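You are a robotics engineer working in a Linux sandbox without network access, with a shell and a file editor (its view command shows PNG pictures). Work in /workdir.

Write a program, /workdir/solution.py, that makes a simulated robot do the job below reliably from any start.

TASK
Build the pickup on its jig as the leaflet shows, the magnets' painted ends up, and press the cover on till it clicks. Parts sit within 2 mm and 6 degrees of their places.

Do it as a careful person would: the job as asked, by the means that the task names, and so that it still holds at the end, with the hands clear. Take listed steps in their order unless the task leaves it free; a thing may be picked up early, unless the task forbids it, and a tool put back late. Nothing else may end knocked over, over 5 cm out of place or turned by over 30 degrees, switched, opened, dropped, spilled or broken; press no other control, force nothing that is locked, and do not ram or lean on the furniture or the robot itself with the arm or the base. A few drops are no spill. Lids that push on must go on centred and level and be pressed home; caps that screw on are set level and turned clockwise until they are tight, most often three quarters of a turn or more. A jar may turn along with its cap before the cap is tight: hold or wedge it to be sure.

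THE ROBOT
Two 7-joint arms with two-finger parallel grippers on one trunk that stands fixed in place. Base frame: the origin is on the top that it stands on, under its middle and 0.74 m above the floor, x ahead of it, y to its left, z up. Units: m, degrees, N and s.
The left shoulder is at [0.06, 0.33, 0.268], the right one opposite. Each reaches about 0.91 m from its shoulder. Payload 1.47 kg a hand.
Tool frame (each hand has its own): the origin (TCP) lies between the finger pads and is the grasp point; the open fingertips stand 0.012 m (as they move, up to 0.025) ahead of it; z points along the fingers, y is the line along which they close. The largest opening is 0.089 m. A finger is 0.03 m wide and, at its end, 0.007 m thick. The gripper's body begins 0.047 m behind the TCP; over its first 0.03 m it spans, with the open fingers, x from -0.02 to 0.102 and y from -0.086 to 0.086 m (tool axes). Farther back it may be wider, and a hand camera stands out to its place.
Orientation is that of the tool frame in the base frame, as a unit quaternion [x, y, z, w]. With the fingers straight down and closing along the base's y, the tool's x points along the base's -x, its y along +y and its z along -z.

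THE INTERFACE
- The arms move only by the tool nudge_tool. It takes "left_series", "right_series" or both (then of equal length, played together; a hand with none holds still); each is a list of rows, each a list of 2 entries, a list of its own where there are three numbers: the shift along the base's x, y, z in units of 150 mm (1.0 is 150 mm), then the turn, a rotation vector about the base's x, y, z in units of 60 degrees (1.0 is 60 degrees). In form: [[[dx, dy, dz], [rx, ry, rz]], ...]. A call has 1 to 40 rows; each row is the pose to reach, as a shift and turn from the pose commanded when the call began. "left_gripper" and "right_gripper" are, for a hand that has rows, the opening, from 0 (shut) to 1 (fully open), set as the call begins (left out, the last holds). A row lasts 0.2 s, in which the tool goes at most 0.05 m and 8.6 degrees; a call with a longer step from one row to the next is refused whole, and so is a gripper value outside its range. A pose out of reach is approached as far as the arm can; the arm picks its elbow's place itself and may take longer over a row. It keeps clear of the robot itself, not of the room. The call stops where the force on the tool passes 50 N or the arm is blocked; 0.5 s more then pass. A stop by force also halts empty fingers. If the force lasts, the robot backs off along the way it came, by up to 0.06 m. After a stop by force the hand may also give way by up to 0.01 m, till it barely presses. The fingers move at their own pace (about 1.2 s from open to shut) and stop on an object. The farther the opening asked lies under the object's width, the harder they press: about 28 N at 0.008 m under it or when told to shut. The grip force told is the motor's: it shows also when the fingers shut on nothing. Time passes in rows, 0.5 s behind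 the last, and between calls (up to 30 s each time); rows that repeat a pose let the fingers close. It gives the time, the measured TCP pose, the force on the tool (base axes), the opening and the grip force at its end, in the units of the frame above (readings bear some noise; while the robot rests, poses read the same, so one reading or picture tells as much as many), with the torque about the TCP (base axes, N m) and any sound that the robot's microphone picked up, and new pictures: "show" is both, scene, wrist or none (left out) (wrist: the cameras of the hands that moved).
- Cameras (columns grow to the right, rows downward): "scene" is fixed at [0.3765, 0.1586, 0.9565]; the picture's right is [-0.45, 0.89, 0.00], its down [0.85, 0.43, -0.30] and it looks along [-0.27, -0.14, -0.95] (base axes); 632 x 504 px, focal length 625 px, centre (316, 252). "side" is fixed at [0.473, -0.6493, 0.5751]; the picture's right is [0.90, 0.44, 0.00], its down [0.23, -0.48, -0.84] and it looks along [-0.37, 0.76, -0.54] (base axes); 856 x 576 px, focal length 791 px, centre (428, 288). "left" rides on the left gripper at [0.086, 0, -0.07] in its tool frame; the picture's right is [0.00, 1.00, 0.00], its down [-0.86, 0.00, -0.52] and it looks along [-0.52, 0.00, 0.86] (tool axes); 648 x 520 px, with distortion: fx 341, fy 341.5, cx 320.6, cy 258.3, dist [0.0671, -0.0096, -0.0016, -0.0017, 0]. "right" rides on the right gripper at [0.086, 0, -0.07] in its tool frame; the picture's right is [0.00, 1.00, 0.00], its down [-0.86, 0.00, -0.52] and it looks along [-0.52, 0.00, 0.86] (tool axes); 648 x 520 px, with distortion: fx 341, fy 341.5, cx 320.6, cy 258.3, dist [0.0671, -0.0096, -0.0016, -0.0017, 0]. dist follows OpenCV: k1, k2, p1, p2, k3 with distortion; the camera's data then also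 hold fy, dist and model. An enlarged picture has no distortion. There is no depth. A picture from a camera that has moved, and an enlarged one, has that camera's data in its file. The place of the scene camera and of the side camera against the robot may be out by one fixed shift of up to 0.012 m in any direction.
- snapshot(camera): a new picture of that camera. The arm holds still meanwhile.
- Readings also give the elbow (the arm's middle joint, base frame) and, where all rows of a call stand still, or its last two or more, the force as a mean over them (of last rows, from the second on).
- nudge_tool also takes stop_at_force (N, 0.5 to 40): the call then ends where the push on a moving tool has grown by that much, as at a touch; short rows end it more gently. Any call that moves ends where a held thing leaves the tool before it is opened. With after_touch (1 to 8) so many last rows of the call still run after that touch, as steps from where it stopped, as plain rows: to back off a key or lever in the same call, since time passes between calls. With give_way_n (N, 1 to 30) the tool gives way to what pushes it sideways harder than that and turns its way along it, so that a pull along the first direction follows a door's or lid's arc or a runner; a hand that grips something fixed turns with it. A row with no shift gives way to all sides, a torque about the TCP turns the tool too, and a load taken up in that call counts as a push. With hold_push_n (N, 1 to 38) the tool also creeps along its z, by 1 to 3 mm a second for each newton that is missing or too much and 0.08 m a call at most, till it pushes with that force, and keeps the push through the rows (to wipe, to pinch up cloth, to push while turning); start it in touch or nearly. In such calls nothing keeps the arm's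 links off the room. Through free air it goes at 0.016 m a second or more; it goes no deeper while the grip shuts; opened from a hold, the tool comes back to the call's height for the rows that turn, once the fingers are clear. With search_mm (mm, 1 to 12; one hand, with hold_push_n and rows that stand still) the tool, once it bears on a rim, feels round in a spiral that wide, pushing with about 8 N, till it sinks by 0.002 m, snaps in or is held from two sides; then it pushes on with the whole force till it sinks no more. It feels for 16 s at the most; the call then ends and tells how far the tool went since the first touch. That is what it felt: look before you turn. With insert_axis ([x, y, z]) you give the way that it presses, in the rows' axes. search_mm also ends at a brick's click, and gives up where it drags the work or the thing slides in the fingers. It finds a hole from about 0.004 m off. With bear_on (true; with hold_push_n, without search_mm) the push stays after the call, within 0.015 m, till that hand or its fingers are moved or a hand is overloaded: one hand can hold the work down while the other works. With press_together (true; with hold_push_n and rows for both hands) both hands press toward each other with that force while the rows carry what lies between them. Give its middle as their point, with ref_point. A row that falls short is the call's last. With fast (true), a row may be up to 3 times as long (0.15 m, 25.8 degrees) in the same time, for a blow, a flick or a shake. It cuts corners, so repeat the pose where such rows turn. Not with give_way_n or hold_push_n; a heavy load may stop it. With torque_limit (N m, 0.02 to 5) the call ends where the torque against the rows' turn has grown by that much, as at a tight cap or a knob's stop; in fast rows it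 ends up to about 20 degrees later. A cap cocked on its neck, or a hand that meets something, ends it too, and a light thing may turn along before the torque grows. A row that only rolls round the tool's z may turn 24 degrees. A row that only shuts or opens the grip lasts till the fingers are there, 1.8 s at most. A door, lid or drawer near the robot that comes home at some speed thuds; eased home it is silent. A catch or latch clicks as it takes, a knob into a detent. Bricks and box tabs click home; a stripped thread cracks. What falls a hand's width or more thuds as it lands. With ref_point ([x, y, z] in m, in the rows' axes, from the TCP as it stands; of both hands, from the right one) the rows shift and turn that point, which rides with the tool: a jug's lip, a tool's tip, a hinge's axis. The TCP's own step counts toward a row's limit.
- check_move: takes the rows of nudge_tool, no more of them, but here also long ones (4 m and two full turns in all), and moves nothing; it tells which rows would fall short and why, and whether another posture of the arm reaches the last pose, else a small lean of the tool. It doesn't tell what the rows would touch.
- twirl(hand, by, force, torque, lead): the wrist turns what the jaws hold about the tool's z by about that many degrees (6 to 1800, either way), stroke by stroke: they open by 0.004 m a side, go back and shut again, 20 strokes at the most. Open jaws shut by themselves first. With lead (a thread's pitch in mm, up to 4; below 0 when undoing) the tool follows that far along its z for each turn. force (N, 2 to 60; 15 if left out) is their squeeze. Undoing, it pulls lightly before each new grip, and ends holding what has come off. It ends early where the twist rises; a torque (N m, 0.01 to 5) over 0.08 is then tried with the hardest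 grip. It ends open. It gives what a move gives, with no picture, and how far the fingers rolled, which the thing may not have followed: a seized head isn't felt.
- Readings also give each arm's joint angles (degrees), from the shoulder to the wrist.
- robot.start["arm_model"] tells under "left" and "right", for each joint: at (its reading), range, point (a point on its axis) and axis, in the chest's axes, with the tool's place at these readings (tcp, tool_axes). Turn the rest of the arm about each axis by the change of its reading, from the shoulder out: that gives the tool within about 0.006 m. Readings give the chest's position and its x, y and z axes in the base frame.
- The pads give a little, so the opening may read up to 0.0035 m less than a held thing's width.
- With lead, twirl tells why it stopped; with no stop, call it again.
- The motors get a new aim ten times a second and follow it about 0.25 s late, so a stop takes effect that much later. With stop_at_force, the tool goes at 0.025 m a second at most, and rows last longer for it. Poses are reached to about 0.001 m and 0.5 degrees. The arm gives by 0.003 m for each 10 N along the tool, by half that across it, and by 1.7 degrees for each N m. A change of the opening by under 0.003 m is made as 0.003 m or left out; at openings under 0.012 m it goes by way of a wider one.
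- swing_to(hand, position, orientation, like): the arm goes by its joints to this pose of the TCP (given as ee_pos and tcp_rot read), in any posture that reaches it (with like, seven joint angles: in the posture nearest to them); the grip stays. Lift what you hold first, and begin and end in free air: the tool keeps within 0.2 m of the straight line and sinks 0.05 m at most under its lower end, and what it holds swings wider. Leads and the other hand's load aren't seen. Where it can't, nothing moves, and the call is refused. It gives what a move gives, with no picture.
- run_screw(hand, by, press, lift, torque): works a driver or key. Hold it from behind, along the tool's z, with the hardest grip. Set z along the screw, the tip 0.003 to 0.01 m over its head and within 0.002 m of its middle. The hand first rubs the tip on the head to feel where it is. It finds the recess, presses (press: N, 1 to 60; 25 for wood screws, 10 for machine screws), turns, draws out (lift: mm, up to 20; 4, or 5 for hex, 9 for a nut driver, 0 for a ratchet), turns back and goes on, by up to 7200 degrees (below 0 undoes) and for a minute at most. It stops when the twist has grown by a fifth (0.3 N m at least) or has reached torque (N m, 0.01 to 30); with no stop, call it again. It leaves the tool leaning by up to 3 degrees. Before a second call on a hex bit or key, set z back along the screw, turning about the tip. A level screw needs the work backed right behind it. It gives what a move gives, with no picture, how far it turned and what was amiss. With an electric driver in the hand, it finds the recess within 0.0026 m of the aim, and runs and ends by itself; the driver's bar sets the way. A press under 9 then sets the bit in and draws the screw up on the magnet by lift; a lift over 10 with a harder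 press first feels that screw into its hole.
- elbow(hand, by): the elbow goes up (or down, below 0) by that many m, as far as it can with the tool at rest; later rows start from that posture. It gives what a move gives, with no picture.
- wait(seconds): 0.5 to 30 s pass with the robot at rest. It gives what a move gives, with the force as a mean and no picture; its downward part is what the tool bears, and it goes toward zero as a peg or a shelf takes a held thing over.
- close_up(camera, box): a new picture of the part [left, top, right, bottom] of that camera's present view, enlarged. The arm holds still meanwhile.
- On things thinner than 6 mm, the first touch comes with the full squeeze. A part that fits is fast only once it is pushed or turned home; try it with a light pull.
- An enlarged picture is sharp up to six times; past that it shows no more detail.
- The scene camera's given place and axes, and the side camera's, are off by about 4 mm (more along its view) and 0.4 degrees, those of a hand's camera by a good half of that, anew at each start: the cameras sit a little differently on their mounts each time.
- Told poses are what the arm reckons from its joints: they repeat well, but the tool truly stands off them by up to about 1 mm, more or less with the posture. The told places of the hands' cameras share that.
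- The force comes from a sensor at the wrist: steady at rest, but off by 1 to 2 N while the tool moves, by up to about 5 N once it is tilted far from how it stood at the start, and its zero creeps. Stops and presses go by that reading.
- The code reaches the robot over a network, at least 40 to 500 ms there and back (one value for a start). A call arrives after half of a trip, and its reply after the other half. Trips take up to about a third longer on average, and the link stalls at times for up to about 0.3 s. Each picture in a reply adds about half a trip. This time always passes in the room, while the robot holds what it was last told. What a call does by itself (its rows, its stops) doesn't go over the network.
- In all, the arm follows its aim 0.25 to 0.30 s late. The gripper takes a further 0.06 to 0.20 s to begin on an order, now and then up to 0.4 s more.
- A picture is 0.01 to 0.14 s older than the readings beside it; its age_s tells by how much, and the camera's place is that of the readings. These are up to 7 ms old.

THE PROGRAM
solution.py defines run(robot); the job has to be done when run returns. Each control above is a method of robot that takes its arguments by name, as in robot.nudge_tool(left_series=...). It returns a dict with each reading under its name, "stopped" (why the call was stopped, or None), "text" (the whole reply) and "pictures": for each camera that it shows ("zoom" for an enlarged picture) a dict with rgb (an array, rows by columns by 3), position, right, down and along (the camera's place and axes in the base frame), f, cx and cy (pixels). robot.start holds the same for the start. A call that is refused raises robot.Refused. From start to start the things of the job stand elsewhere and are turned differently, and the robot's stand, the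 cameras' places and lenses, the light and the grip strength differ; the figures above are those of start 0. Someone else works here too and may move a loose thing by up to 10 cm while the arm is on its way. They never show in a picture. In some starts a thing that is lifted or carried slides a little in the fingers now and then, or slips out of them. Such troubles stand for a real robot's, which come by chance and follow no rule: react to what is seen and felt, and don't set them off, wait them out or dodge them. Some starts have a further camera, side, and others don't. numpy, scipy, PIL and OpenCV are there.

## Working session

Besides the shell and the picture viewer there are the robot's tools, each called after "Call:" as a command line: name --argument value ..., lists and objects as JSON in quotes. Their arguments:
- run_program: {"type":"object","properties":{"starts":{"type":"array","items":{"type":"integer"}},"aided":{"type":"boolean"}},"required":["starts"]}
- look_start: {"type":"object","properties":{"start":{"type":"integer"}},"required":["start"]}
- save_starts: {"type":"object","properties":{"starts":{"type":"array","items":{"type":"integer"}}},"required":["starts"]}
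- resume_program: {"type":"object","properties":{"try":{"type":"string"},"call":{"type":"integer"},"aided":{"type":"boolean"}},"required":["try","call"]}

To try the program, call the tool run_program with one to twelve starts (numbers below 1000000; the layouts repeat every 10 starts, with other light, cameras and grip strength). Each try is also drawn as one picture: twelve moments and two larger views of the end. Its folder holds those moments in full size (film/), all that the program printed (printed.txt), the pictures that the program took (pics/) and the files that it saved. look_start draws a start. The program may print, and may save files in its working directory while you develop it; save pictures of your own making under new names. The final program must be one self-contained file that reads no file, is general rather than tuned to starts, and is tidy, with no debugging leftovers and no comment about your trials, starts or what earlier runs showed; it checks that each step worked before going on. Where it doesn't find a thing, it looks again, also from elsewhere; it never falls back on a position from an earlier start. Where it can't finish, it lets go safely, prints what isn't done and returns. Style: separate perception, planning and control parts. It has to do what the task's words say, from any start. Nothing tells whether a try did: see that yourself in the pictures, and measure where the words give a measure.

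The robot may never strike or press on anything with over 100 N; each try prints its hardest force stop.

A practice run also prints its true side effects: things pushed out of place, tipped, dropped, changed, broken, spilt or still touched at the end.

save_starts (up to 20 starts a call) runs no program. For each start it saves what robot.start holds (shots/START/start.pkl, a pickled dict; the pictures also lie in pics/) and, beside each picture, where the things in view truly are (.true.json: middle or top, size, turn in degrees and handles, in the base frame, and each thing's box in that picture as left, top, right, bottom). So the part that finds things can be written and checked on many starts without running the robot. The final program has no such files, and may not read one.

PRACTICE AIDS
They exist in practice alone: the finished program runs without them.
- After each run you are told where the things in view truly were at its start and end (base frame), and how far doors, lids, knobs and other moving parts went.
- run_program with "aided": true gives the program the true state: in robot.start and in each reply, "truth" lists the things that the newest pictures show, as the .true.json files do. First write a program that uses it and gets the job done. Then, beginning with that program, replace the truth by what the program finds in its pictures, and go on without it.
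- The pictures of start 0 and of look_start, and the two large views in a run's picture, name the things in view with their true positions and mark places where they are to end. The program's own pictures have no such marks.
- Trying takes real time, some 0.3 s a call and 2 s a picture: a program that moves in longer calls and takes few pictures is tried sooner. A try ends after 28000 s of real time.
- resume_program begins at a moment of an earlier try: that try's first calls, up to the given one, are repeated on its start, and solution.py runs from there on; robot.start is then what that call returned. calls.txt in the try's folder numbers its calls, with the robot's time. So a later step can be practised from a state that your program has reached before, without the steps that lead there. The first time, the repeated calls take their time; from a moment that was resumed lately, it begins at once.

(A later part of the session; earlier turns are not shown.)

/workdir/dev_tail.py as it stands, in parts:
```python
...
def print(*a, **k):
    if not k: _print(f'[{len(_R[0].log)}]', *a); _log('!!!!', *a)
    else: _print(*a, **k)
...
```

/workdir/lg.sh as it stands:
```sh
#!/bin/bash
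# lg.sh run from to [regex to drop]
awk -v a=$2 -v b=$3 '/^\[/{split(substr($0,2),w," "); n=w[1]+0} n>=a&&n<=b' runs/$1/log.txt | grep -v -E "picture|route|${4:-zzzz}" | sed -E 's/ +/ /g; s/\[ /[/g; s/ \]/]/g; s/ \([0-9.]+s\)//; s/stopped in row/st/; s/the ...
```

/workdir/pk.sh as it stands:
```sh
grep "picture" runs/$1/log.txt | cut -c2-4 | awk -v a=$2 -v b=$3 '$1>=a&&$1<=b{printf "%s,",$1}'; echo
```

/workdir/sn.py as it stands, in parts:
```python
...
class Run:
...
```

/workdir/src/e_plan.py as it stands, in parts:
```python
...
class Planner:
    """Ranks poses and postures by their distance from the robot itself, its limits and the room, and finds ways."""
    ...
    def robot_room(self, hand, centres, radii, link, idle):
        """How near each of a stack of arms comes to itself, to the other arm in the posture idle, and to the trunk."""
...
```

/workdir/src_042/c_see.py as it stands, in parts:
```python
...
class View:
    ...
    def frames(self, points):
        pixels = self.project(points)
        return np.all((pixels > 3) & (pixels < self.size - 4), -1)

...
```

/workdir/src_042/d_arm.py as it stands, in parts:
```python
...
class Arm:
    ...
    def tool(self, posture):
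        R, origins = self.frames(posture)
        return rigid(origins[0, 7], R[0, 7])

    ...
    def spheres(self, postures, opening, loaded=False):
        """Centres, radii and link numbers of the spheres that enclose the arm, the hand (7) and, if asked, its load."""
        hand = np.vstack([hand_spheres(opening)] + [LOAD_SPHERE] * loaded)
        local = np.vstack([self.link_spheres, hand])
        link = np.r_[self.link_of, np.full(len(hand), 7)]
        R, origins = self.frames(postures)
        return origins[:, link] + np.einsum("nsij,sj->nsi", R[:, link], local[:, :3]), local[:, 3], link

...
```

Call:
run_program --starts '[0,1,2,3,4,5,6,7,8,9,12,14]' --aided true

```text
start 0: the program ran to its end; ended at 210 s after 110 calls; force stops 0; side effects: none; picture: runs/045_start0/film.png
truly, at the start (base frame, m): copper base plate middle [0.188, -0.175, 0.018], turned 92.0 degrees; wound bobbin middle [0.113, -0.235, 0.017], turned 162.0 degrees; blue-tipped pole magnet middle [0.219, -0.036, 0.01], turned 3.0 degrees; red-tipped pole magnet middle [0.166, 0.228, 0.011], turned -4.0 degrees; red-tipped pole magnet middle [0.165, 0.171, 0.011], turned 44.0 degrees; blue-tipped pole magnet middle [0.075, 0.136, 0.01], turned -132.0 degrees; blue-tipped pole magnet middle [0.123, 0.216, 0.02], turned -90.0 degrees; pickup cover middle [0.023, -0.14, 0.013], turned -77.0 degrees; pickup parts board middle [0.125, -0.178, 0.009], turned 92.0 degrees; pickup jig middle [0.133, -0.03, 0.019], turned 90.0 degrees; magnet rack middle [0.123, 0.18, 0.009], turned 90.0 degrees
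truly, at the end (base frame, m): copper base plate middle [0.137, -0.03, 0.028], turned 90.0 degrees; wound bobbin middle [0.137, -0.031, 0.037], turned 90.0 degrees; blue-tipped pole magnet middle [0.219, -0.036, 0.01], turned 3.0 degrees; red-tipped pole magnet middle [0.166, 0.228, 0.011], turned -4.0 degrees; red-tipped pole magnet middle [0.165, 0.171, 0.011], turned 44.0 degrees; blue-tipped pole magnet middle [0.075, 0.136, 0.01], turned -132.0 degrees; blue-tipped pole magnet middle [0.123, 0.216, 0.02], turned -90.0 degrees; pickup cover middle [0.133, -0.031, 0.039], turned -90.0 degrees
[110] While clearing away: stopped (right hand): the arm was blocked; the commanded pose is now the measured one
[110] real 520 cpu 68 sim 209.9

start 1: the program ran to its end; ended at 235 s after 133 calls; force stops 0; side effects: none; picture: runs/045_start1/film.png
truly, at the start (base frame, m): copper base plate middle [0.116, 0.02, 0.018], turned -88.0 degrees; wound bobbin middle [0.18, 0.022, 0.017], turned -88.0 degrees; blue-tipped pole magnet middle [0.103, -0.237, 0.01], turned -164.0 degrees; blue-tipped pole magnet middle [0.208, -0.401, 0.01], turned 106.0 degrees; red-tipped pole magnet middle [0.177, -0.344, 0.021], turned 90.0 degrees; red-tipped pole magnet middle [0.144, -0.406, 0.011], turned 37.0 degrees; blue-tipped pole magnet middle [0.215, -0.369, 0.01], turned -91.0 degrees; blue-tipped pole magnet middle [0.134, -0.431, 0.01], turned -4.0 degrees; pickup cover middle [0.24, 0.025, 0.016], turned -88.0 degrees; pickup leaflet middle [0.477, -0.176, 0.133], turned -76.0 degrees; red plug middle [0.219, -0.8, 0.006], turned 90.0 degrees; red patch lead middle [0.24, -0.717, 0.003]; red plug middle [0.259, -0.8, 0.006], turned 86.0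 degrees; blue plug middle [0.301, -0.8, 0.006], turned 125.0 degrees; blue patch lead middle [0.321, -0.716, 0.003]; blue plug middle [0.341, -0.8, 0.006], turned 87.0 degrees
truly, at the end (base frame, m): copper base plate middle [0.163, -0.17, 0.028], turned -90.0 degrees; wound bobbin middle [0.163, -0.17, 0.037], turned -90.0 degrees; blue-tipped pole magnet middle [0.103, -0.237, 0.01], turned -164.0 degrees; blue-tipped pole magnet middle [0.208, -0.401, 0.01], turned 106.0 degrees; red-tipped pole magnet middle [0.177, -0.344, 0.021], turned 90.0 degrees; red-tipped pole magnet middle [0.144, -0.406, 0.011], turned 37.0 degrees; blue-tipped pole magnet middle [0.215, -0.369, 0.01], turned -91.0 degrees; blue-tipped pole magnet middle [0.134, -0.431, 0.01], turned -4.0 degrees; pickup cover middle [0.167, -0.17, 0.039], turned -90.0 degrees
[133] real 564 cpu 73 sim 234.7

start 2: the program ran to its end; ended at 424 s after 185 calls; force stops 0; side effects: none; picture: runs/045_start2/film.png
truly, at the start (base frame, m): copper base plate middle [0.124, 0.197, 0.018], turned -90.0 degrees; wound bobbin middle [0.213, 0.226, 0.017], turned 74.0 degrees; blue-tipped pole magnet middle [0.109, -0.151, 0.01], turned 13.0 degrees; blue-tipped pole magnet middle [0.212, -0.156, 0.01], turned -39.0 degrees; red-tipped pole magnet middle [0.136, -0.121, 0.011], turned -144.0 degrees; red-tipped pole magnet middle [0.206, -0.209, 0.011], turned -61.0 degrees; blue-tipped pole magnet middle [0.177, -0.168, 0.02], turned 90.0 degrees; blue-tipped pole magnet middle [0.14, -0.169, 0.01], turned 1.0 degrees; pickup cover middle [0.299, 0.155, 0.013], turned -163.0 degrees; pickup leaflet middle [0.501, -0.013, 0.133], turned -95.0 degrees; magnet rack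 middle [0.177, -0.18, 0.009], turned -90.0 degrees; pickup parts board middle [0.187, 0.197, 0.009], turned -90.0 degrees; yellow patch lead middle [0.403, -0.516, 0.003]; blue patch lead middle [0.321, -0.516, 0.003]; pickup jig middle [0.167, 0.03, 0.019], turned -90.0 degrees; red patch lead middle [0.239, -0.517, 0.003]
truly, at the end (base frame, m): copper base plate middle [0.163, 0.03, 0.028], turned -90.0 degrees; wound bobbin middle [0.163, 0.03, 0.037], turned -90.0 degrees; blue-tipped pole magnet middle [0.109, -0.151, 0.01], turned 13.0 degrees; blue-tipped pole magnet middle [0.212, -0.156, 0.01], turned -39.0 degrees; red-tipped pole magnet middle [0.136, -0.121, 0.011], turned -144.0 degrees; red-tipped pole magnet middle [0.206, -0.209, 0.011], turned -61.0 degrees; blue-tipped pole magnet middle [0.177, -0.168, 0.02], turned 90.0 degrees; blue-tipped pole magnet middle [0.14, -0.169, 0.01], turned 1.0 degrees; pickup cover middle [0.349, -0.069, 0.007], turned 122.0 degrees
[82] cover: the held thing left the tool
[115] cover: the held thing left the tool
[180] Stopped: the cover is nowhere to be seen. Not done: cover.
[182] real 871 cpu 157 sim 423.8

start 3: the program ran to its end; ended at 409 s after 181 calls; force stops 0; side effects: none; picture: runs/045_start3/film.png
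truly, at the start (base frame, m): copper base plate middle [0.114, 0.12, 0.018], turned -90.0 degrees; wound bobbin middle [0.171, 0.171, 0.017], turned 96.0 degrees; blue-tipped pole magnet middle [0.118, -0.195, 0.01], turned 172.0 degrees; blue-tipped pole magnet middle [0.227, -0.328, 0.01], turned 171.0 degrees; red-tipped pole magnet middle [0.209, -0.232, 0.011], turned -23.0 degrees; red-tipped pole magnet middle [0.177, -0.34, 0.021], turned 90.0 degrees; blue-tipped pole magnet middle [0.177, -0.268, 0.02], turned 90.0 degrees; blue-tipped pole magnet middle [0.177, -0.316, 0.02], turned 90.0 degrees; pickup cover middle [0.286, 0.097, 0.011], turned 84.0 degrees; pickup leaflet middle [0.502, -0.035, 0.133], turned -84.0 degrees; red plug middle [0.219, -0.7, 0.006], turned 90.0 degrees; red plug middle [0.259, -0.7, 0.006], turned 86.0 degrees; blue plug middle [0.301, -0.7, 0.006], turned 125.0 degrees; red patch lead middle [0.239, -0.617, 0.003]; blue plug middle [0.341, -0.7, 0.006], turned 87.0 degrees; blue patch lead middle [0.321, -0.616, 0.003]
truly, at the end (base frame, m): copper base plate middle [0.163, -0.07, 0.028], turned -90.0 degrees; wound bobbin middle [0.163, -0.07, 0.037], turned -90.0 degrees; blue-tipped pole magnet middle [0.118, -0.195, 0.01], turned 172.0 degrees; blue-tipped pole magnet middle [0.227, -0.328, 0.01], turned 171.0 degrees; red-tipped pole magnet middle [0.209, -0.232, 0.011], turned -23.0 degrees; red-tipped pole magnet middle [0.177, -0.34, 0.021], turned 90.0 degrees; blue-tipped pole magnet middle [0.177, -0.268, 0.02], turned 90.0 degrees; blue-tipped pole magnet middle [0.177, -0.316, 0.02], turned 90.0 degrees; pickup cover middle [0.167, -0.07, 0.039], turned 90.0 degrees
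[59] bobbin: the held thing left the tool
[85] bobbin: the held thing left the tool
[177] real 785 cpu 106 sim 408.5

start 4: the program ran to its end; ended at 204 s after 116 calls; force stops 0; side effects: none; picture: runs/045_start4/film.png
truly, at the start (base frame, m): copper base plate middle [0.108, 0.179, 0.018], turned -92.0 degrees; wound bobbin middle [0.172, 0.177, 0.017], turned -92.0 degrees; blue-tipped pole magnet middle [0.082, 0.063, 0.01], turned 96.0 degrees; blue-tipped pole magnet middle [0.177, -0.192, 0.02], turned 90.0 degrees; red-tipped pole magnet middle [0.223, -0.13, 0.011], turned 86.0 degrees; red-tipped pole magnet middle [0.142, -0.16, 0.011], turned -116.0 degrees; blue-tipped pole magnet middle [0.212, -0.185, 0.01], turned 80.0 degrees; blue-tipped pole magnet middle [0.22, -0.225, 0.01], turned -120.0 degrees; pickup cover middle [0.284, 0.126, 0.007], turned -119.0 degrees; pickup leaflet middle [0.483, 0.055, 0.133], turned -94.0 degrees; magnet rack middle [0.177, -0.18, 0.009], turned -90.0 degrees; pickup parts board middle [0.171, 0.177, 0.009], turned -92.0 degrees; pickup jig middle [0.167, 0.03, 0.019], turned -90.0 degrees; blue patch lead middle [0.321, -0.516, 0.003]
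truly, at the end (base frame, m): copper base plate middle [0.163, 0.03, 0.028], turned -90.0 degrees; wound bobbin middle [0.163, 0.03, 0.037], turned -90.0 degrees; blue-tipped pole magnet middle [0.082, 0.063, 0.01], turned 96.0 degrees; blue-tipped pole magnet middle [0.177, -0.192, 0.02], turned 90.0 degrees; red-tipped pole magnet middle [0.223, -0.13, 0.011], turned 86.0 degrees; red-tipped pole magnet middle [0.142, -0.16, 0.011], turned -116.0 degrees; blue-tipped pole magnet middle [0.212, -0.185, 0.01], turned 80.0 degrees; blue-tipped pole magnet middle [0.22, -0.225, 0.01], turned -120.0 degrees; pickup cover middle [0.167, 0.03, 0.039], turned -90.0 degrees
[64] bobbin: the held thing left the tool
[98] cover: the held thing left the tool
[114] real 483 cpu 65 sim 204.3

start 5: the program ran to its end; ended at 227 s after 107 calls; force stops 0; side effects: none; picture: runs/045_start5/film.png
truly, at the start (base frame, m): copper base plate middle [0.116, 0.054, 0.018], turned -93.0 degrees; wound bobbin middle [0.18, 0.05, 0.017], turned -93.0 degrees; blue-tipped pole magnet middle [0.28, -0.29, 0.01], turned -118.0 degrees; blue-tipped pole magnet middle [0.153, -0.347, 0.01], turned 29.0 degrees; red-tipped pole magnet middle [0.214, -0.308, 0.011], turned 69.0 degrees; red-tipped pole magnet middle [0.215, -0.366, 0.011], turned -122.0 degrees; blue-tipped pole magnet middle [0.184, -0.318, 0.02], turned 89.0 degrees; blue-tipped pole magnet middle [0.139, -0.381, 0.01], turned 173.0 degrees; pickup cover middle [0.241, 0.047, 0.016], turned -93.0 degrees; pickup leaflet middle [0.462, -0.066, 0.133], turned -83.0 degrees; red plug middle [0.219, -0.75, 0.006], turned 90.0 degrees; red plug middle [0.259, -0.75, 0.006], turned 86.0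 degrees; red patch lead middle [0.239, -0.667, 0.003]; blue plug middle [0.301, -0.75, 0.006], turned 125.0 degrees; blue patch lead middle [0.321, -0.666, 0.003]; blue plug middle [0.341, -0.75, 0.006], turned 87.0 degrees
truly, at the end (base frame, m): copper base plate middle [0.163, -0.121, 0.028], turned -90.0 degrees; wound bobbin middle [0.163, -0.121, 0.037], turned -90.0 degrees; blue-tipped pole magnet middle [0.28, -0.29, 0.01], turned -118.0 degrees; blue-tipped pole magnet middle [0.153, -0.347, 0.01], turned 29.0 degrees; red-tipped pole magnet middle [0.214, -0.308, 0.011], turned 69.0 degrees; red-tipped pole magnet middle [0.215, -0.366, 0.011], turned -122.0 degrees; blue-tipped pole magnet middle [0.184, -0.318, 0.02], turned 89.0 degrees; blue-tipped pole magnet middle [0.139, -0.381, 0.01], turned 173.0 degrees; pickup cover middle [0.167, -0.121, 0.039], turned -90.0 degrees
[107] real 521 cpu 55 sim 226.7

start 6: the program ran to its end; ended at 266 s after 138 calls; force stops 0; side effects: none; picture: runs/045_start6/film.png
truly, at the start (base frame, m): copper base plate middle [0.115, 0.2, 0.018], turned -100.0 degrees; wound bobbin middle [0.178, 0.189, 0.017], turned -100.0 degrees; blue-tipped pole magnet middle [0.236, -0.279, 0.01], turned -100.0 degrees; blue-tipped pole magnet middle [0.136, -0.214, 0.01], turned 140.0 degrees; red-tipped pole magnet middle [0.227, -0.163, 0.011], turned 157.0 degrees; red-tipped pole magnet middle [0.141, -0.169, 0.003], turned -90.0 degrees; blue-tipped pole magnet middle [0.219, -0.194, 0.01], turned 11.0 degrees; blue-tipped pole magnet middle [0.177, -0.216, 0.02], turned 90.0 degrees; pickup cover middle [0.28, 0.139, 0.014], turned 164.0 degrees; pickup leaflet middle [0.504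, 0.052, 0.133], turned -77.0 degrees; pickup jig middle [0.167, 0.03, 0.019], turned -90.0 degrees; pickup parts board middle [0.177, 0.189, 0.009], turned -100.0 degrees; magnet rack middle [0.177, -0.18, 0.009], turned -90.0 degrees; yellow patch lead middle [0.403, -0.516, 0.003]; blue patch lead middle [0.321, -0.516, 0.003]
truly, at the end (base frame, m): copper base plate middle [0.163, 0.03, 0.028], turned -90.0 degrees; wound bobbin middle [0.163, 0.031, 0.037], turned -90.0 degrees; blue-tipped pole magnet middle [0.236, -0.279, 0.01], turned -100.0 degrees; blue-tipped pole magnet middle [0.136, -0.214, 0.01], turned 140.0 degrees; red-tipped pole magnet middle [0.227, -0.163, 0.011], turned 157.0 degrees; red-tipped pole magnet middle [0.141, -0.169, 0.003], turned -90.0 degrees; blue-tipped pole magnet middle [0.219, -0.194, 0.01], turned 11.0 degrees; blue-tipped pole magnet middle [0.177, -0.216, 0.02], turned 90.0 degrees; pickup cover middle [0.167, 0.031, 0.039], turned 90.0 degrees
[42] base plate: it had to be set down for another grasp
[138] real 578 cpu 58 sim 265.7

start 7: the program ran to its end; ended at 638 s after 247 calls; force stops 0; side effects: none; picture: runs/045_start7/film.png
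truly, at the start (base frame, m): copper base plate middle [0.107, 0.146, 0.018], turned -79.0 degrees; wound bobbin middle [0.172, 0.192, 0.017], turned 72.0 degrees; blue-tipped pole magnet middle [0.288, -0.131, 0.01], turned 28.0 degrees; blue-tipped pole magnet middle [0.218, -0.263, 0.003], turned -175.0 degrees; red-tipped pole magnet middle [0.199, -0.218, 0.021], turned 69.0 degrees; red-tipped pole magnet middle [0.207, -0.194, 0.021], turned 82.0 degrees; blue-tipped pole magnet middle [0.205, -0.286, 0.01], turned -102.0 degrees; blue-tipped pole magnet middle [0.173, -0.285, 0.02], turned 69.0 degrees; pickup cover middle [0.282, 0.179, 0.013], turned -120.0 degrees; pickup leaflet middle [0.499, -0.031, 0.133], turned -76.0 degrees; magnet rack middle [0.186, -0.252, 0.009], turned -111.0 degrees; pickup jig middle [0.167, -0.02, 0.019], turned -90.0 degrees; pickup parts board middle [0.169, 0.158, 0.009], turned -79.0 degrees; yellow patch lead middle [0.403, -0.566, 0.003]; blue patch lead middle [0.321, -0.566, 0.003]
truly, at the end (base frame, m): copper base plate middle [0.163, -0.02, 0.028], turned -90.0 degrees; wound bobbin middle [0.207, 0.066, 0.008], turned -28.0 degrees; blue-tipped pole magnet middle [0.288, -0.131, 0.01], turned 28.0 degrees; blue-tipped pole magnet middle [0.218, -0.263, 0.003], turned -175.0 degrees; red-tipped pole magnet middle [0.199, -0.218, 0.021], turned 69.0 degrees; red-tipped pole magnet middle [0.207, -0.194, 0.021], turned 82.0 degrees; blue-tipped pole magnet middle [0.205, -0.286, 0.01], turned -102.0 degrees; blue-tipped pole magnet middle [0.173, -0.285, 0.02], turned 69.0 degrees; pickup cover middle [0.282, 0.18, 0.013], turned -121.0 degrees
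truly, parts that move: shipping box right back ear turns from 90 (shut) to 0 (open) degrees: 0 at the start, 0 to 0 on the way, 0 at the end; shipping box right side turns from 90 (shut) to 0 (open) degrees: 0 at the start, 0 to 0 on the way, 0 at the end
[35] base plate: the held thing left the tool
[61] base plate: the fingers closed to 0.0 mm
[100] bobbin: the held thing left the tool
[129] bobbin: stopped in row 19 (right hand): the held thing left the tool; the commanded pose is now the measured one
[156] bobbin: stopped in row 5 (right hand): the held thing left the tool; the commanded pose is now the measured one
[241] Stopped: the bobbin is nowhere to be seen. Not done: bobbin, cover.
[243] real 1176 cpu 270 sim 638.1

start 8: the program ran to its end; ended at 1296 s after 472 calls; force stops 0; side effects: none; picture: runs/045_start8/film.png
truly, at the start (base frame, m): copper base plate middle [0.106, 0.025, 0.018], turned -94.0 degrees; wound bobbin middle [0.17, 0.021, 0.017], turned -94.0 degrees; blue-tipped pole magnet middle [0.25, -0.333, 0.01], turned -125.0 degrees; blue-tipped pole magnet middle [0.177, -0.344, 0.02], turned -145.0 degrees; red-tipped pole magnet middle [0.209, -0.412, 0.011], turned 27.0 degrees; red-tipped pole magnet middle [0.222, -0.379, 0.011], turned 29.0 degrees; blue-tipped pole magnet middle [0.225, -0.327, 0.01], turned -35.0 degrees; blue-tipped pole magnet middle [0.137, -0.409, 0.01], turned -15.0 degrees; pickup cover middle [0.303, -0.074, 0.007], turned -62.0 degrees; pickup leaflet middle [0.496, -0.121, 0.133], turned -79.0 degrees; pickup parts board middle [0.169, 0.021, 0.009], turned -94.0 degrees; red plug middle [0.219, -0.8, 0.006], turned 90.0 degrees; red patch lead middle [0.239, -0.717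, 0.003]; pickup jig middle [0.167, -0.17, 0.019], turned -90.0 degrees; red plug middle [0.259, -0.8, 0.006], turned 86.0 degrees; blue plug middle [0.301, -0.8, 0.006], turned 125.0 degrees
truly, at the end (base frame, m): copper base plate middle [0.163, -0.17, 0.028], turned -90.0 degrees; wound bobbin middle [0.163, -0.17, 0.037], turned -90.0 degrees; blue-tipped pole magnet middle [0.25, -0.333, 0.01], turned -125.0 degrees; blue-tipped pole magnet middle [0.177, -0.344, 0.02], turned -145.0 degrees; red-tipped pole magnet middle [0.209, -0.412, 0.011], turned 27.0 degrees; red-tipped pole magnet middle [0.222, -0.379, 0.011], turned 29.0 degrees; blue-tipped pole magnet middle [0.225, -0.327, 0.01], turned -35.0 degrees; blue-tipped pole magnet middle [0.137, -0.409, 0.01], turned -15.0 degrees; pickup cover middle [0.389, -0.07, 0.007], turned -81.0 degrees
truly, parts that move: shipping box right lid wing turns from 90 (shut) to 0 (open) degrees: 0 at the start, 0 to 0 on the way, 0 at the end; shipping box right back ear turns from 90 (shut) to 0 (open) degrees: 0 at the start, 0 to 0 on the way, 0 at the end; shipping box right side turns from 90 (shut) to 0 (open) degrees: 0 at the start, 0 to 0 on the way, 0 at the end; shipping box back wall turns from 90 (shut) to 0 (open) degrees: -0 at the start, -0 to -0 on the way, -0 at the end; shipping box right front ear turns from 90 (shut) to 0 (open) degrees: -0 at the start, -0 to -0 on the way, -0 at the end; shipping box lid turns from 90 (shut) to 0 (open) degrees: -0 at the start, -0 to -0 on the way, -0 at the end
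[40] base plate: the held thing left the tool
[64] base plate: there was no way of taking it where it lay
[90] base plate: there was no way of taking it where it lay
[121] base plate: there was no way of taking it where it lay
[144] base plate: there was no way of taking it where it lay
[166] base plate: there was no way of taking it where it lay
[189] base plate: there was no way of taking it where it lay
[213] base plate: there was no way of taking it where it lay
[243] base plate: the fingers closed to 0.0 mm
[261] base plate: the fingers closed to 0.0 mm
[280] base plate: the fingers closed to 0.0 mm
[291] base plate: there was no way of taking it where it lay
[332] base plate: the fingers closed to 0.0 mm
[468] Stopped: the cover is nowhere to be seen. Not done: cover.
[470] real 2277 cpu 620 sim 1295.8

start 9: the program ran to its end; ended at 202 s after 113 calls; force stops 0; side effects: none; picture: runs/045_start9/film.png
truly, at the start (base frame, m): copper base plate middle [0.117, 0.088, 0.018], turned -88.0 degrees; wound bobbin middle [0.181, 0.09, 0.017], turned -88.0 degrees; blue-tipped pole magnet middle [0.099, -0.22, 0.01], turned 129.0 degrees; blue-tipped pole magnet middle [0.208, -0.333, 0.01], turned -140.0 degrees; red-tipped pole magnet middle [0.135, -0.225, 0.011], turned 116.0 degrees; red-tipped pole magnet middle [0.225, -0.312, 0.011], turned -142.0 degrees; blue-tipped pole magnet middle [0.145, -0.268, 0.01], turned 119.0 degrees; blue-tipped pole magnet middle [0.141, -0.247, 0.01], turned 18.0 degrees; pickup cover middle [0.31, 0.057, 0.012], turned 31.0 degrees; pickup leaflet middle [0.505, -0.114, 0.133], turned -80.0 degrees; yellow patch lead middle [0.403, -0.616, 0.003]; blue patch lead middle [0.321, -0.616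, 0.003]; red patch lead middle [0.239, -0.617, 0.003]; yellow plug middle [0.383, -0.7, 0.006], turned 96.0 degrees; blue plug middle [0.341, -0.7, 0.006], turned 87.0 degrees; yellow plug middle [0.423, -0.7, 0.006], turned 65.0 degrees
truly, at the end (base frame, m): copper base plate middle [0.163, -0.07, 0.028], turned -90.0 degrees; wound bobbin middle [0.163, -0.07, 0.037], turned -90.0 degrees; blue-tipped pole magnet middle [0.099, -0.22, 0.01], turned 129.0 degrees; blue-tipped pole magnet middle [0.208, -0.333, 0.01], turned -140.0 degrees; red-tipped pole magnet middle [0.135, -0.225, 0.011], turned 116.0 degrees; red-tipped pole magnet middle [0.225, -0.312, 0.011], turned -142.0 degrees; blue-tipped pole magnet middle [0.145, -0.268, 0.01], turned 119.0 degrees; blue-tipped pole magnet middle [0.141, -0.247, 0.01], turned 18.0 degrees; pickup cover middle [0.167, -0.07, 0.039], turned 90.0 degrees
[63] bobbin: the held thing left the tool
[93] cover: the held thing left the tool
[111] real 471 cpu 60 sim 201.5

start 12: the program ran to its end; ended at 274 s after 138 calls; force stops 0; side effects: none; picture: runs/045_start12/film.png
truly, at the start (base frame, m): copper base plate middle [0.124, 0.197, 0.018], turned -90.0 degrees; wound bobbin middle [0.213, 0.226, 0.017], turned 74.0 degrees; blue-tipped pole magnet middle [0.109, -0.151, 0.01], turned 13.0 degrees; blue-tipped pole magnet middle [0.212, -0.156, 0.01], turned -39.0 degrees; red-tipped pole magnet middle [0.136, -0.121, 0.011], turned -144.0 degrees; red-tipped pole magnet middle [0.206, -0.209, 0.011], turned -61.0 degrees; blue-tipped pole magnet middle [0.177, -0.168, 0.02], turned 90.0 degrees; blue-tipped pole magnet middle [0.14, -0.169, 0.01], turned 1.0 degrees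; pickup cover middle [0.299, 0.155, 0.013], turned -163.0 degrees; pickup leaflet middle [0.501, -0.013, 0.133], turned -95.0 degrees; pickup parts board middle [0.187, 0.197, 0.009], turned -90.0 degrees; magnet rack middle [0.177, -0.18, 0.009], turned -90.0 degrees; pickup jig middle [0.167, 0.03, 0.019], turned -90.0 degrees; yellow patch lead middle [0.403, -0.516, 0.003]; blue patch lead middle [0.321, -0.516, 0.003]
truly, at the end (base frame, m): copper base plate middle [0.163, 0.03, 0.028], turned -90.0 degrees; wound bobbin middle [0.162, 0.03, 0.037], turned -90.0 degrees; blue-tipped pole magnet middle [0.109, -0.151, 0.01], turned 13.0 degrees; blue-tipped pole magnet middle [0.212, -0.156, 0.01], turned -39.0 degrees; red-tipped pole magnet middle [0.136, -0.121, 0.011], turned -144.0 degrees; red-tipped pole magnet middle [0.206, -0.209, 0.011], turned -61.0 degrees; blue-tipped pole magnet middle [0.177, -0.168, 0.02], turned 90.0 degrees; blue-tipped pole magnet middle [0.14, -0.169, 0.01], turned 1.0 degrees; pickup cover middle [0.166, 0.03, 0.039], turned -90.0 degrees
[59] bobbin: the held thing left the tool
[90] bobbin: the held thing left the tool
[135] real 630 cpu 86 sim 273.6

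start 14: the program ran to its end; ended at 266 s after 135 calls; force stops 0; side effects: none; picture: runs/045_start14/film.png
truly, at the start (base frame, m): copper base plate middle [0.108, 0.179, 0.018], turned -92.0 degrees; wound bobbin middle [0.172, 0.177, 0.017], turned -92.0 degrees; blue-tipped pole magnet middle [0.082, 0.063, 0.01], turned 96.0 degrees; blue-tipped pole magnet middle [0.177, -0.192, 0.02], turned 90.0 degrees; red-tipped pole magnet middle [0.223, -0.13, 0.011], turned 86.0 degrees; red-tipped pole magnet middle [0.142, -0.16, 0.011], turned -116.0 degrees; blue-tipped pole magnet middle [0.212, -0.185, 0.01], turned 80.0 degrees; blue-tipped pole magnet middle [0.22, -0.225, 0.01], turned -120.0 degrees; pickup cover middle [0.284, 0.126, 0.007], turned -119.0 degrees; pickup leaflet middle [0.483, 0.055, 0.133], turned -94.0 degrees; magnet rack middle [0.177, -0.18, 0.009], turned -90.0 degrees; pickup parts board middle [0.171, 0.177, 0.009], turned -92.0 degrees; pickup jig middle [0.167, 0.03, 0.019], turned -90.0 degrees; yellow patch lead middle [0.403, -0.516, 0.003]; blue patch lead middle [0.321, -0.516, 0.003]
truly, at the end (base frame, m): copper base plate middle [0.163, 0.03, 0.028], turned -90.0 degrees; wound bobbin middle [0.163, 0.031, 0.037], turned -90.0 degrees; blue-tipped pole magnet middle [0.082, 0.063, 0.01], turned 96.0 degrees; blue-tipped pole magnet middle [0.177, -0.192, 0.02], turned 90.0 degrees; red-tipped pole magnet middle [0.223, -0.13, 0.011], turned 86.0 degrees; red-tipped pole magnet middle [0.142, -0.16, 0.011], turned -116.0 degrees; blue-tipped pole magnet middle [0.212, -0.185, 0.01], turned 80.0 degrees; blue-tipped pole magnet middle [0.22, -0.225, 0.01], turned -120.0 degrees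; pickup cover middle [0.167, 0.031, 0.039], turned -90.0 degrees
[42] base plate: it had to be set down for another grasp
[85] bobbin: the held thing left the tool
[134] real 533 cpu 57 sim 266.3
```

```bash
cd /workdir && ./lg.sh 045_start0 100 112 "zzz" | cut -c1-200; grep -E "route|explore" runs/045_start0/log.txt | tail -3; echo; grep -E "<cover|<leafle|!!!!|=====" runs/045_start8/log.txt | sed -E 's/ +/ /g' | cut -c1-120 | uniq | tail -12; sh pk.sh 045_start8 380 470; echo;  grep -E "<cover|<leafle|!!!!|=====" runs/045_start2/log.txt | sed -E 's/ +/ /g' | cut -c1-120 | uniq | tail -8; sh pk.sh 045_start2 115 200; sh pk.sh 045_start7 156 250; cat crop.py
```

```text
[100 194] sight_assembly [133. -29.5 0.8] <jig [132.9 -28.9 0.] y90 t0.0 s0.67/0.87 err[-0.1 1.1 -1.] tt0>
[100 194] lift_of 1.000851962750538
[101 196] nudge l [133.1 -29.4 93.5] w 10.1 F [0.6 -0.1 0.] [-19 43 98 144 -53 57 28] 
[102 197] nudge l [133. -29.5 90.7] w 10.1 F [0.3 -0.1 0.1] [-18 42 97 144 -53 57 28] 
[103 198] nudge l [132.8 -28.3 89.7] w 10.1 F [0.3 0. 0.1] [-18 42 97 145 -54 56 28] 
[103 198] poise <opt left c85 [132.9 -28.9 71.2] lean0 yaw-90 g0 [-26 37 106 144 -44 56 22]> None
[104 202] nudge l [132.4 -28.9 70.7] w 10.1 F [0.3 1.1 2.7] [-15 41 92 145 -56 53 29] stop_at_force=26 heard: snap | st 15 (left hand): touch
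[105 203] nudge l [132.6 -28.8 75.] w 10.1 F [0.4 -0.1 0.4] [-16 41 93 145 -55 53 29] 
[106 204] nudge l [132.3 -29.1 94.9] w 10.1 F [0.4 0. -0.2] [-19 42 98 145 -53 56 28] 
[106 204] press 0.5456473923900944
[106 204] build =========== done cover
[106 204] set_aside None
[107 205] nudge l [132.3 -28.8 120.3] w 10.1 F [0.5 0. 0.1] [-23 43 104 144 -50 60 26] 
[107 205] explore 7
[108 207] swing l [245.6 -103.9 245.6] w 10.1 F [0.1 -0.1 -0.1] [10 13 78 114 -48 81 16] dq 2 
[109 208] swing l [149.1 -61.5 597.] w 10.1 F [0.1 -0.3 -0.7] [40 -14 57 84 -50 104 8] dq 2 
[110 210] swing l [157.5 -5.5 649.7] w 10.1 F [0. -0.5 -0.6] [51 -18 39 74 -38 107 0] dq 39 the left wrist leant on something, up to 24 N | stops so far: 1 | stopped (right hand): the arm wa
[110 210] !!!! While clearing away: stopped (right hand): the arm was blocked; the commanded pose is now the measured one
[110 210] !!!! real 520 cpu 68 sim 209.9
[ 77   154] route 3 (0.6s)
[107   205] explore 7 (0.0s)
[107   205] route 3 (0.1s)

[280 865] !!!! base plate: the fingers closed to 0.0 mm
 <cover [340.9 -72.9 0.3] y90 t0.5 s0.97/0.90>
[291 899] !!!! base plate: there was no way of taking it where it lay
 <cover [340.9 -72.9 0.3] y90 t0.5 s0.97/0.90>
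[332 1001] !!!! base plate: the fingers closed to 0.0 mm
 <cover [340.9 -72.9 0.3] y90 t0.5 s0.97/0.90>
[371 1072] build =========== done base plate (554.6s)
 <cover [340.9 -72.9 0.3] y90 t0.5 s0.97/0.90>
[393 1103] build =========== done bobbin (3.2s)
 <cover [340.9 -72.9 0.3] y90 t0.5 s0.97/0.90>
[468 1286] !!!! Stopped: the cover is nowhere to be seen. Not done: cover.
[470 1296] !!!! real 2277 cpu 620 sim 1295.8
385,387,393,397,400,407,412,414,420,427,433,438,443,445,450,453,458,460,462,468,

 <cover [241.1 50.9 14. ] y77 t180.0 s0.80/1.00 err[-0.9 -1.1 0. ] tt180>
 <cover [241.1 50.9 14. ] y77 t180.0 s0.80/1.00 err[-0.9 -1.1 0. ] tt180> (3.2s)
 <cover [241.5 51.4 14. ] y76 t180.0 s0.97/1.00 err[-0.5 -0.6 0. ] tt180> (0.4s)
 <cover [242.6 51.3 14. ] y76 t180.0 s0.90/1.00 err[ 0.6 -0.7 0. ] tt180> (0.4s)
[107 218] measure <cover [242.6 51.3 14. ] y76 t180.0 s0.85/1.00 err[ 0.6 -0.7 0. ] tt180> (0.1s)
[115 238] !!!! cover: the held thing left the tool
[180 415] !!!! Stopped: the cover is nowhere to be seen. Not done: cover.
[182 424] !!!! real 871 cpu 157 sim 423.8
119,124,126,132,139,145,150,155,157,162,165,170,172,174,180,
160,165,167,173,176,180,185,187,193,200,206,211,216,218,223,226,231,233,235,241,
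# crop.py RUN x y z radius k1 k2 ... : enlarged crops round a point
exec(open('sn.py').read().split("if __name__")[0])
def crop(v,p,r,size=240,things=()):
    c=v.project(np.array(p,float)); s=size/(2*r*v.scale(np.array(p,float)))
    im=cv2.warpAffine(rgb(v),np.array([[s,0,size/2-s*c[0]],[0,s,size/2-s*c[1]]]),(size,size),flags=cv2.INTER_CUBIC)
    for t,col in zip(things,[(0,255,0),(0,255,255),(255,0,255)]*9):
        e=facing_edges(t.edges,v.eye,t.blinds); e=e[v.shows(e[:,0])]
        for x in (v.project(e[:,0])-c)*s+size/2: cv2.circle(im,(int(x[0]*16),int(x[1]*16)),10,col,-1,cv2.LINE_AA,4)
    return im
if __name__=='__main__':
    ims=[]
    for spec in sys.argv[1:]:
        run,p,ks=spec.split(':'); R=Run(run); *p,r=map(float,p.split(','))
        for k in ks.split(','):
            v=R.view(int(k.strip('d'))); im=crop(v,p,r,things=R.things(int(k.strip('d'))) if 'd' in k else ()); cv2.putText(im,f'{k} {v.scale(np.array(p)):.1f}',(5,18),0,0.55,(0,255,255),1); ims.append(im)
    sheet(ims,5,1.0)
```

```bash
cd /workdir && grep -E "<cover|<leafle" runs/045_start8/log.txt | sed -E 's/ +/ /g' | cut -c1-120 | uniq | head -8; python3 crop.py 045_start8:389,-70,7,130:397,400,407,445,450 045_start2:349,-69,7,130:119,124,155,157,162 045_start7:207,66,8,90:165,167,185,187,216
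```

```text
[ 21 45] look_behind_jig [<leafle [ 401.6 -146.4 1.3] y-79 t0.1 s0.69/0.94>] (2.0s)
 <cover [304.2 -74.2 1.2] y117 t4.1 s0.89/1.00 err[ 0.7 -0.3 1.2] tt0>
 <cover [304. -74.7 0.2] y118 t0.8 s0.88/1.00 err[ 1.1 -0.7 0.2] tt0>
 <cover [303.2 -74. 1.8] y117 t5.6 s0.88/1.00 err[-0.4 -0.1 1.7] tt0>
 <cover [305. -74.8 0.1] y118 t0.3 s0.93/1.00 err[ 2. -0.8 0.1] tt0>
 <cover [308.3 -75.1 0.3] y108 t0.9 s0.96/1.00 err[-0.5 -0.2 0.3] tt0>
 <cover [312.2 -71.3 0.5] y108 t0.7 s0.94/1.00 err[3.2 3.6 0.5] tt0>
 <cover [310.3 -74.8 0.4] y105 t1.2 s0.94/0.97 err[-0.5 0.2 0.4] tt0> (4.9s)
```

View /workdir/pics/a.png

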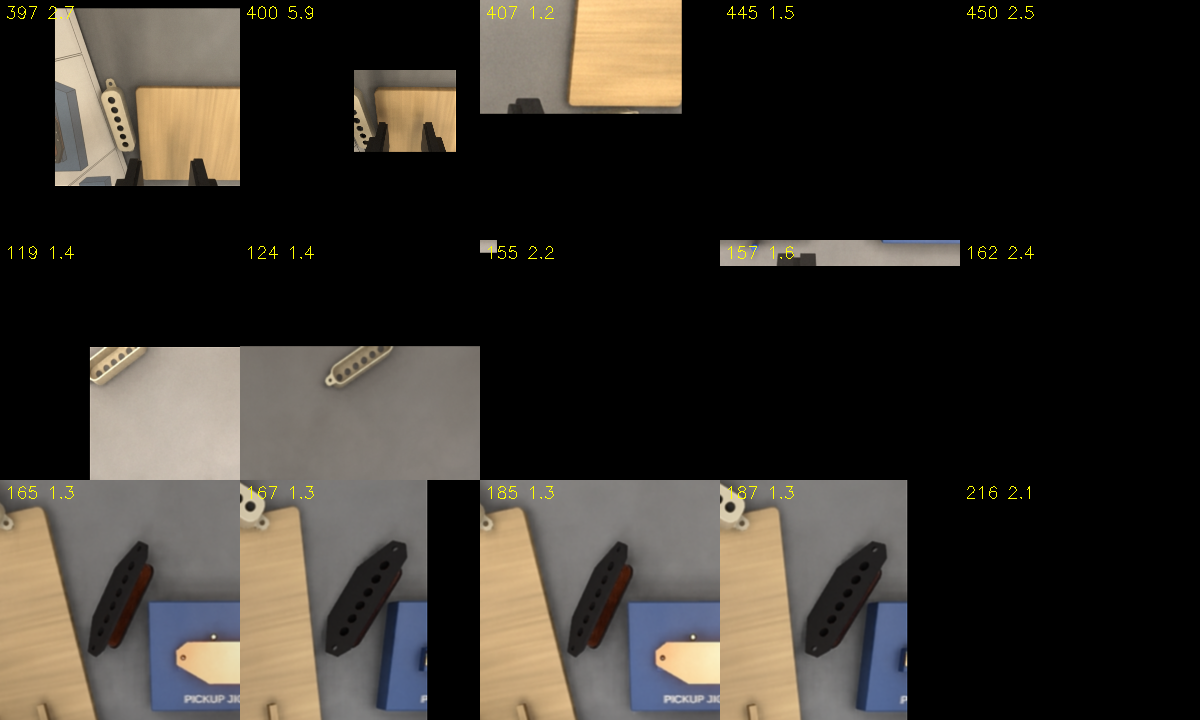

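```bash
cd /workdir && ./lg.sh 045_start8 38 335 "swing|true_mount|<jig|<rack|<cover|<red|<blue|review|make_room|look_closer|explore|<bobb|plan_pick None|follow_up|push_out" | grep -E "poise|stop_at|<board|<base|!!!!|measure" | sed -E 's/\[[-0-9 ]{14,}\]//; s/ stop_at_force=[0-9]+//' | awk '/<board|<base/ && !/measure/{last[$1]=$0; next} {for(k in last) print last[k]; delete last; print}' | cut -c1-130 | head -70
cat > t70.py <<'EOF'
exec(open('sn.py').read().split("if __name__")[0])
R=Run('045_start0'); P=Planner(R.S); n,kw,r=R.L[109]; print(r['text'][-420:]); q=np.array(r['left_joint angles']); A=P.arms['left']
print(A.frames(q[None])[1][0].round(), A.tool(q).round(2)); q2=np.array(r['right_joint angles']); print(q2,P.arms['right'].frames(q2[None])[1][0].round())
c,ra,l=A.spheres(q[None],10.0,True); print(P.robot_room('left',c,ra,l,q2))
EOF
python3 t70.py
```

```text
[40 107] !!!! base plate: the held thing left the tool
 <board [169.8 20.9 0.] y86 t0.1 s0.97/0.81 err[0.7 -0. -4.5] tt0>
 <base p [144.1 14.5 14.4] y-108 t13.8 s0.99/1.00 err[0.5 -0.4 0.1] tt14>
[60 176] poise <opt right c347 [108.6 14.6 39.] lean30 yaw180 g0 > [34. -0.2 0.]
[61 179] nudge r [109. 14.5 37.3] w 0.0 F [0.1 -0.2 -0.9]  st 12 (right hand): touch
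[64 189] !!!! base plate: there was no way of taking it where it lay
 <board [199.5 21.6 -0.] y85 t0.1 s0.98/0.71 err[-0.5 0.6 -4.5] tt0>
 <base p [173.9 15.5 14.6] y-109 t13.5 s0.98/1.00 err[0.4 0.7 0.3] tt14>
[86 262] poise <opt right c324 [175.2 78.6 34.8] lean0 yaw89 g0 > [-0.6 -34. 0.]
[87 265] nudge r [175. 78.9 33.2] w 0.0 F [0.1 -0.3 0.4]  st 12 (right hand): touch
[90 276] !!!! base plate: there was no way of taking it where it lay
 <board [200.9 -10.6 0.] y88 t0.1 s0.97/0.72 err[-0.1 0.4 -4.5] tt0>
 <base p [175.5 -17.7 14.9] y-107 t13.3 s0.97/1.00 err[-0.1 0.3 0.6] tt14>
[117 358] poise <opt right c319 [174.2 45.3 34.8] lean0 yaw91 g0 > [0.8 -34. 0.]
[118 361] nudge r [174.1 45.6 33.4] w 0.0 F [0.6 0.1 1.3]  st 12 (right hand): touch
[121 371] !!!! base plate: there was no way of taking it where it lay
 <board [203.7 -42.1 0.] y90 t0.1 s0.98/0.72 err[-0.3 -0.1 -4.5] tt0>
 <base p [178.6 -50.1 14.8] y-105 t13.8 s0.97/1.00 err[0. -0.1 0.5] tt14>
[140 432] poise <opt left c307 [134. -67.4 34.8] lean0 yaw21 g0 > [31.7 12.3 0.]
[141 435] nudge l [133.8 -67.1 41.2] w 0.0 F [-0.2 0.4 0.2]  st 9 (left hand): touch
[144 446] !!!! base plate: there was no way of taking it where it lay
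 <board [234.4 -29.8 -0.] y90 t0.1 s0.98/0.77 err[-0.6 0.2 -4.5] tt0>
 <base p [209.5 -37.9 14.1] y-105 t13.6 s0.98/1.00 err[-0.1 -0. -0.1] tt14>
[163 514] poise <opt left c304 [165.9 -40.7 34.8] lean0 yaw4 g0 > [33.9 2.1 0.]
[164 517] nudge l [166.1 -40.8 33.3] w 0.0 F [0.1 0.2 0.5]  st 12 (left hand): touch
[166 526] !!!! base plate: there was no way of taking it where it lay
 <board [265. -27.8 -0.] y91 t0.1 s0.98/0.75 err[-1. 1.2 -4.5] tt0>
 <base p [240.5 -36.3 14.3] y-103 t13.7 s0.97/0.99 err[-0.1 0.6 -0.] tt13>
[186 597] poise <opt left c306 [199.1 -39.7 34.8] lean0 yaw-85 g0 > [33.9 2.8 0.]
[187 599] nudge l [199.2 -40. 41.1] w 0.0 F [0.1 0.6 0.5]  st 8 (left hand): touch
[189 609] !!!! base plate: there was no way of taking it where it lay
 <board [279.8 -29.8 -0.] y91 t0.1 s0.99/0.76 err[-0.2 1.2 -4.5] tt0>
 <base p [260.6 -38.3 11.8] y-97 t3.6 s1.00/1.00 err[-0.4 1.2 1.4] tt5>
[210 682] poise <opt left c322 [259. 18.3 37.8] lean15 yaw173 g0 > [-4. -33.8 0.]
[211 686] nudge l [259.6 17.9 36.4] w 0.0 F [0.2 0.5 0.9]  st 12 (left hand): touch
[213 695] !!!! base plate: there was no way of taking it where it lay
 <board [278.8 -41.5 0.] y91 t0.2 s1.00/0.54 err[-0.2 1.5 -4.5] tt0>
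 <base p [256.7 -66.1 12.6] y-97 t4.5 s0.99/1.00 err[-0.3 0.4 2.1] tt4>
[238 774] measure <base p [256.9 -66.1 12.3] y-97 t5.1 s0.97/1.00 err[-0.1 0.4 1.7] tt4>
[240 778] nudge l [248.3 -84.7 38.6] w 40.0 F [0.2 -0.3 0.8]  st 12 (left hand): touch
[243 783] !!!! base plate: the fingers closed to 0.0 mm
 <board [277.9 -43. 0.] y91 t0.1 s0.93/0.40 err[-0.1 -0. -3.5] tt0>
 <base p [268.5 -65.8 13.] y-83 t8.4 s0.95/1.00 err[0.4 0.8 2.2] tt7>
[256 815] measure <base p [268.6 -65.9 12.3] y-83 t6.5 s0.96/1.00 err[0.6 0.7 1.6] tt7>
[258 820] nudge r [263.2 -86.8 39.3] w 40.0 F [-0.8 -0.4 0.5]  st 12 (right hand): touch
[261 824] !!!! base plate: the fingers closed to 0.0 mm
 <board [277.2 -43.3 -0.] y91 t0.1 s0.96/0.44 err[0.2 -0.3 -4.5] tt0>
 <base p [275.8 -64. 13.3] y-76 t8.2 s0.99/1.00 err[-0.2 -0. 1.5] tt7>
[275 855] measure <base p [275.9 -64.2 12.2] y-76 t7.3 s0.90/1.00 err[-0.1 -0.2 0.5] tt7>
[277 860] nudge l [273. -85.7 39.3] w 40.0 F [0.4 -0.3 1.2]  st 12 (left hand): touch
[280 865] !!!! base plate: the fingers closed to 0.0 mm
 <board [277. -42.1 -0.] y91 t0.0 s0.96/0.83 err[0. 0.9 -4.5] tt0>
 <base p [282.9 -60.1 13.7] y-69 t8.6 s1.00/1.00 err[0.1 0.4 1.9] tt7>
[288 886] poise <opt left c336 [252.9 -5.2 37.8] lean15 yaw-159 g0 > [12.2 -31.7 0.]
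[289 890] nudge l [253.3 -5.6 36.5] w 0.0 F [0.7 -0.4 0.4]  st 12 (left hand): touch
[291 899] !!!! base plate: there was no way of taking it where it lay
 <board [278. -44.2 0.] y90 t0.1 s0.99/0.64 err[-1. 0.8 -4.5] tt0>
 <base p [287.9 -82.3 12.7] y-72 t3.2 s0.99/1.00 err[0.1 0.4 2.3] tt4>
[312 969] measure <base p [288.3 -81.9 11.9] y-72 t3.8 s0.66/1.00 err[0.4 0.8 1.4] tt4>
 <board [278.1 -44. 0.] y90 t0.1 s0.98/0.50 err[-0.9 1. -4.5] tt0>
 <base p [288. -81.9 12.6] y-72 t3.6 s0.99/1.00 err[0.1 0.8 2.2] tt4>
[319 980] measure <base p [287.8 -82.1 12.6] y-72 t0.0 s0.75/1.00 err[0. 0.7 2.4] tt4>
 <board [278.2 -44. 0.] y90 t0.0 s0.97/0.48 err[-0.8 1. -4.5] tt0>
 <base p [288.1 -81.9 12.2] y-72 t3.7 s0.99/1.00 err[0.2 0.8 1.7] tt4>
[327 991] measure <base p [288.1 -82.1 12.8] y-72 t0.0 s0.85/1.00 err[0.3 0.7 2.6] tt4>
[329 996] nudge l [287. -89.6 38.6] w 40.0 F [0.2 -0.9 1.1]  st 12 (left hand): touch
[332 1001] !!!! base plate: the fingers closed to 0.0 mm
.01, 0.02, 0.06]
right_grip_width: 0.0403
right_gripper_force: 0.1
right_joint angles: [87.5, -30.3, -0.9, 40.5, 2.7, 109.8, -1.1]
right_elbow: [0.0562, -0.432, 0.5481]
the left wrist leant on something, up to 24 N
chest position: [-0.0001, -0.0, 0.2678]
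chest axes: [[1.0, 0.0, 0.0], [0.0, 1.0, 0.0], [0.0, 0.0, 1.0]]
stops so far: 1
stopped (right hand): the arm was blocked; the commanded pose is now the measured one
[[ 60. 330. 268.]
 [ 60. 330. 268.]
 [ 60. 330. 268.]
 [ 60. 330. 268.]
 [  1. 350. 559.]
 [-35.  90. 793.]
 [-35.  90. 793.]
 [157.  -6. 650.]] [[  0.16  -0.66   0.73 157.43]
 [ -0.94  -0.33  -0.1   -5.54]
 [  0.31  -0.67  -0.67 649.91]
 [  0.     0.     0.     1.  ]]
[ 87.5 -30.3  -0.9  40.5   2.7 109.8  -1.1] [[  60. -330.  268.]
 [  60. -330.  268.]
 [  60. -330.  268.]
 [  60. -330.  268.]
 [  56. -432.  547.]
 [  58. -448.  898.]
 [  58. -448.  898.]
 [  60. -196.  841.]]
[[143.79 124.78  85.03]]
```

```bash
cd /workdir && ls runs/045_start0/film; python3 -c "
from PIL import Image; import glob
f=sorted(glob.glob('runs/045_start0/film/*.png')); ims=[Image.open(x) for x in f[-2:]]; print([i.size for i in ims], f[-3:]); print(Image.open('runs/045_start0/film.png').size)"
```

```text
00_0s.png
01_12s.png
02_22s.png
03_44s.png
04_82s.png
05_93s.png
06_105s.png
07_119s.png
08_134s.png
09_175s.png
10_196s.png
11_210s.png
[(640, 400), (640, 400)] ['runs/045_start0/film/09_175s.png', 'runs/045_start0/film/10_196s.png', 'runs/045_start0/film/11_210s.png']
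(1280, 1000)
```

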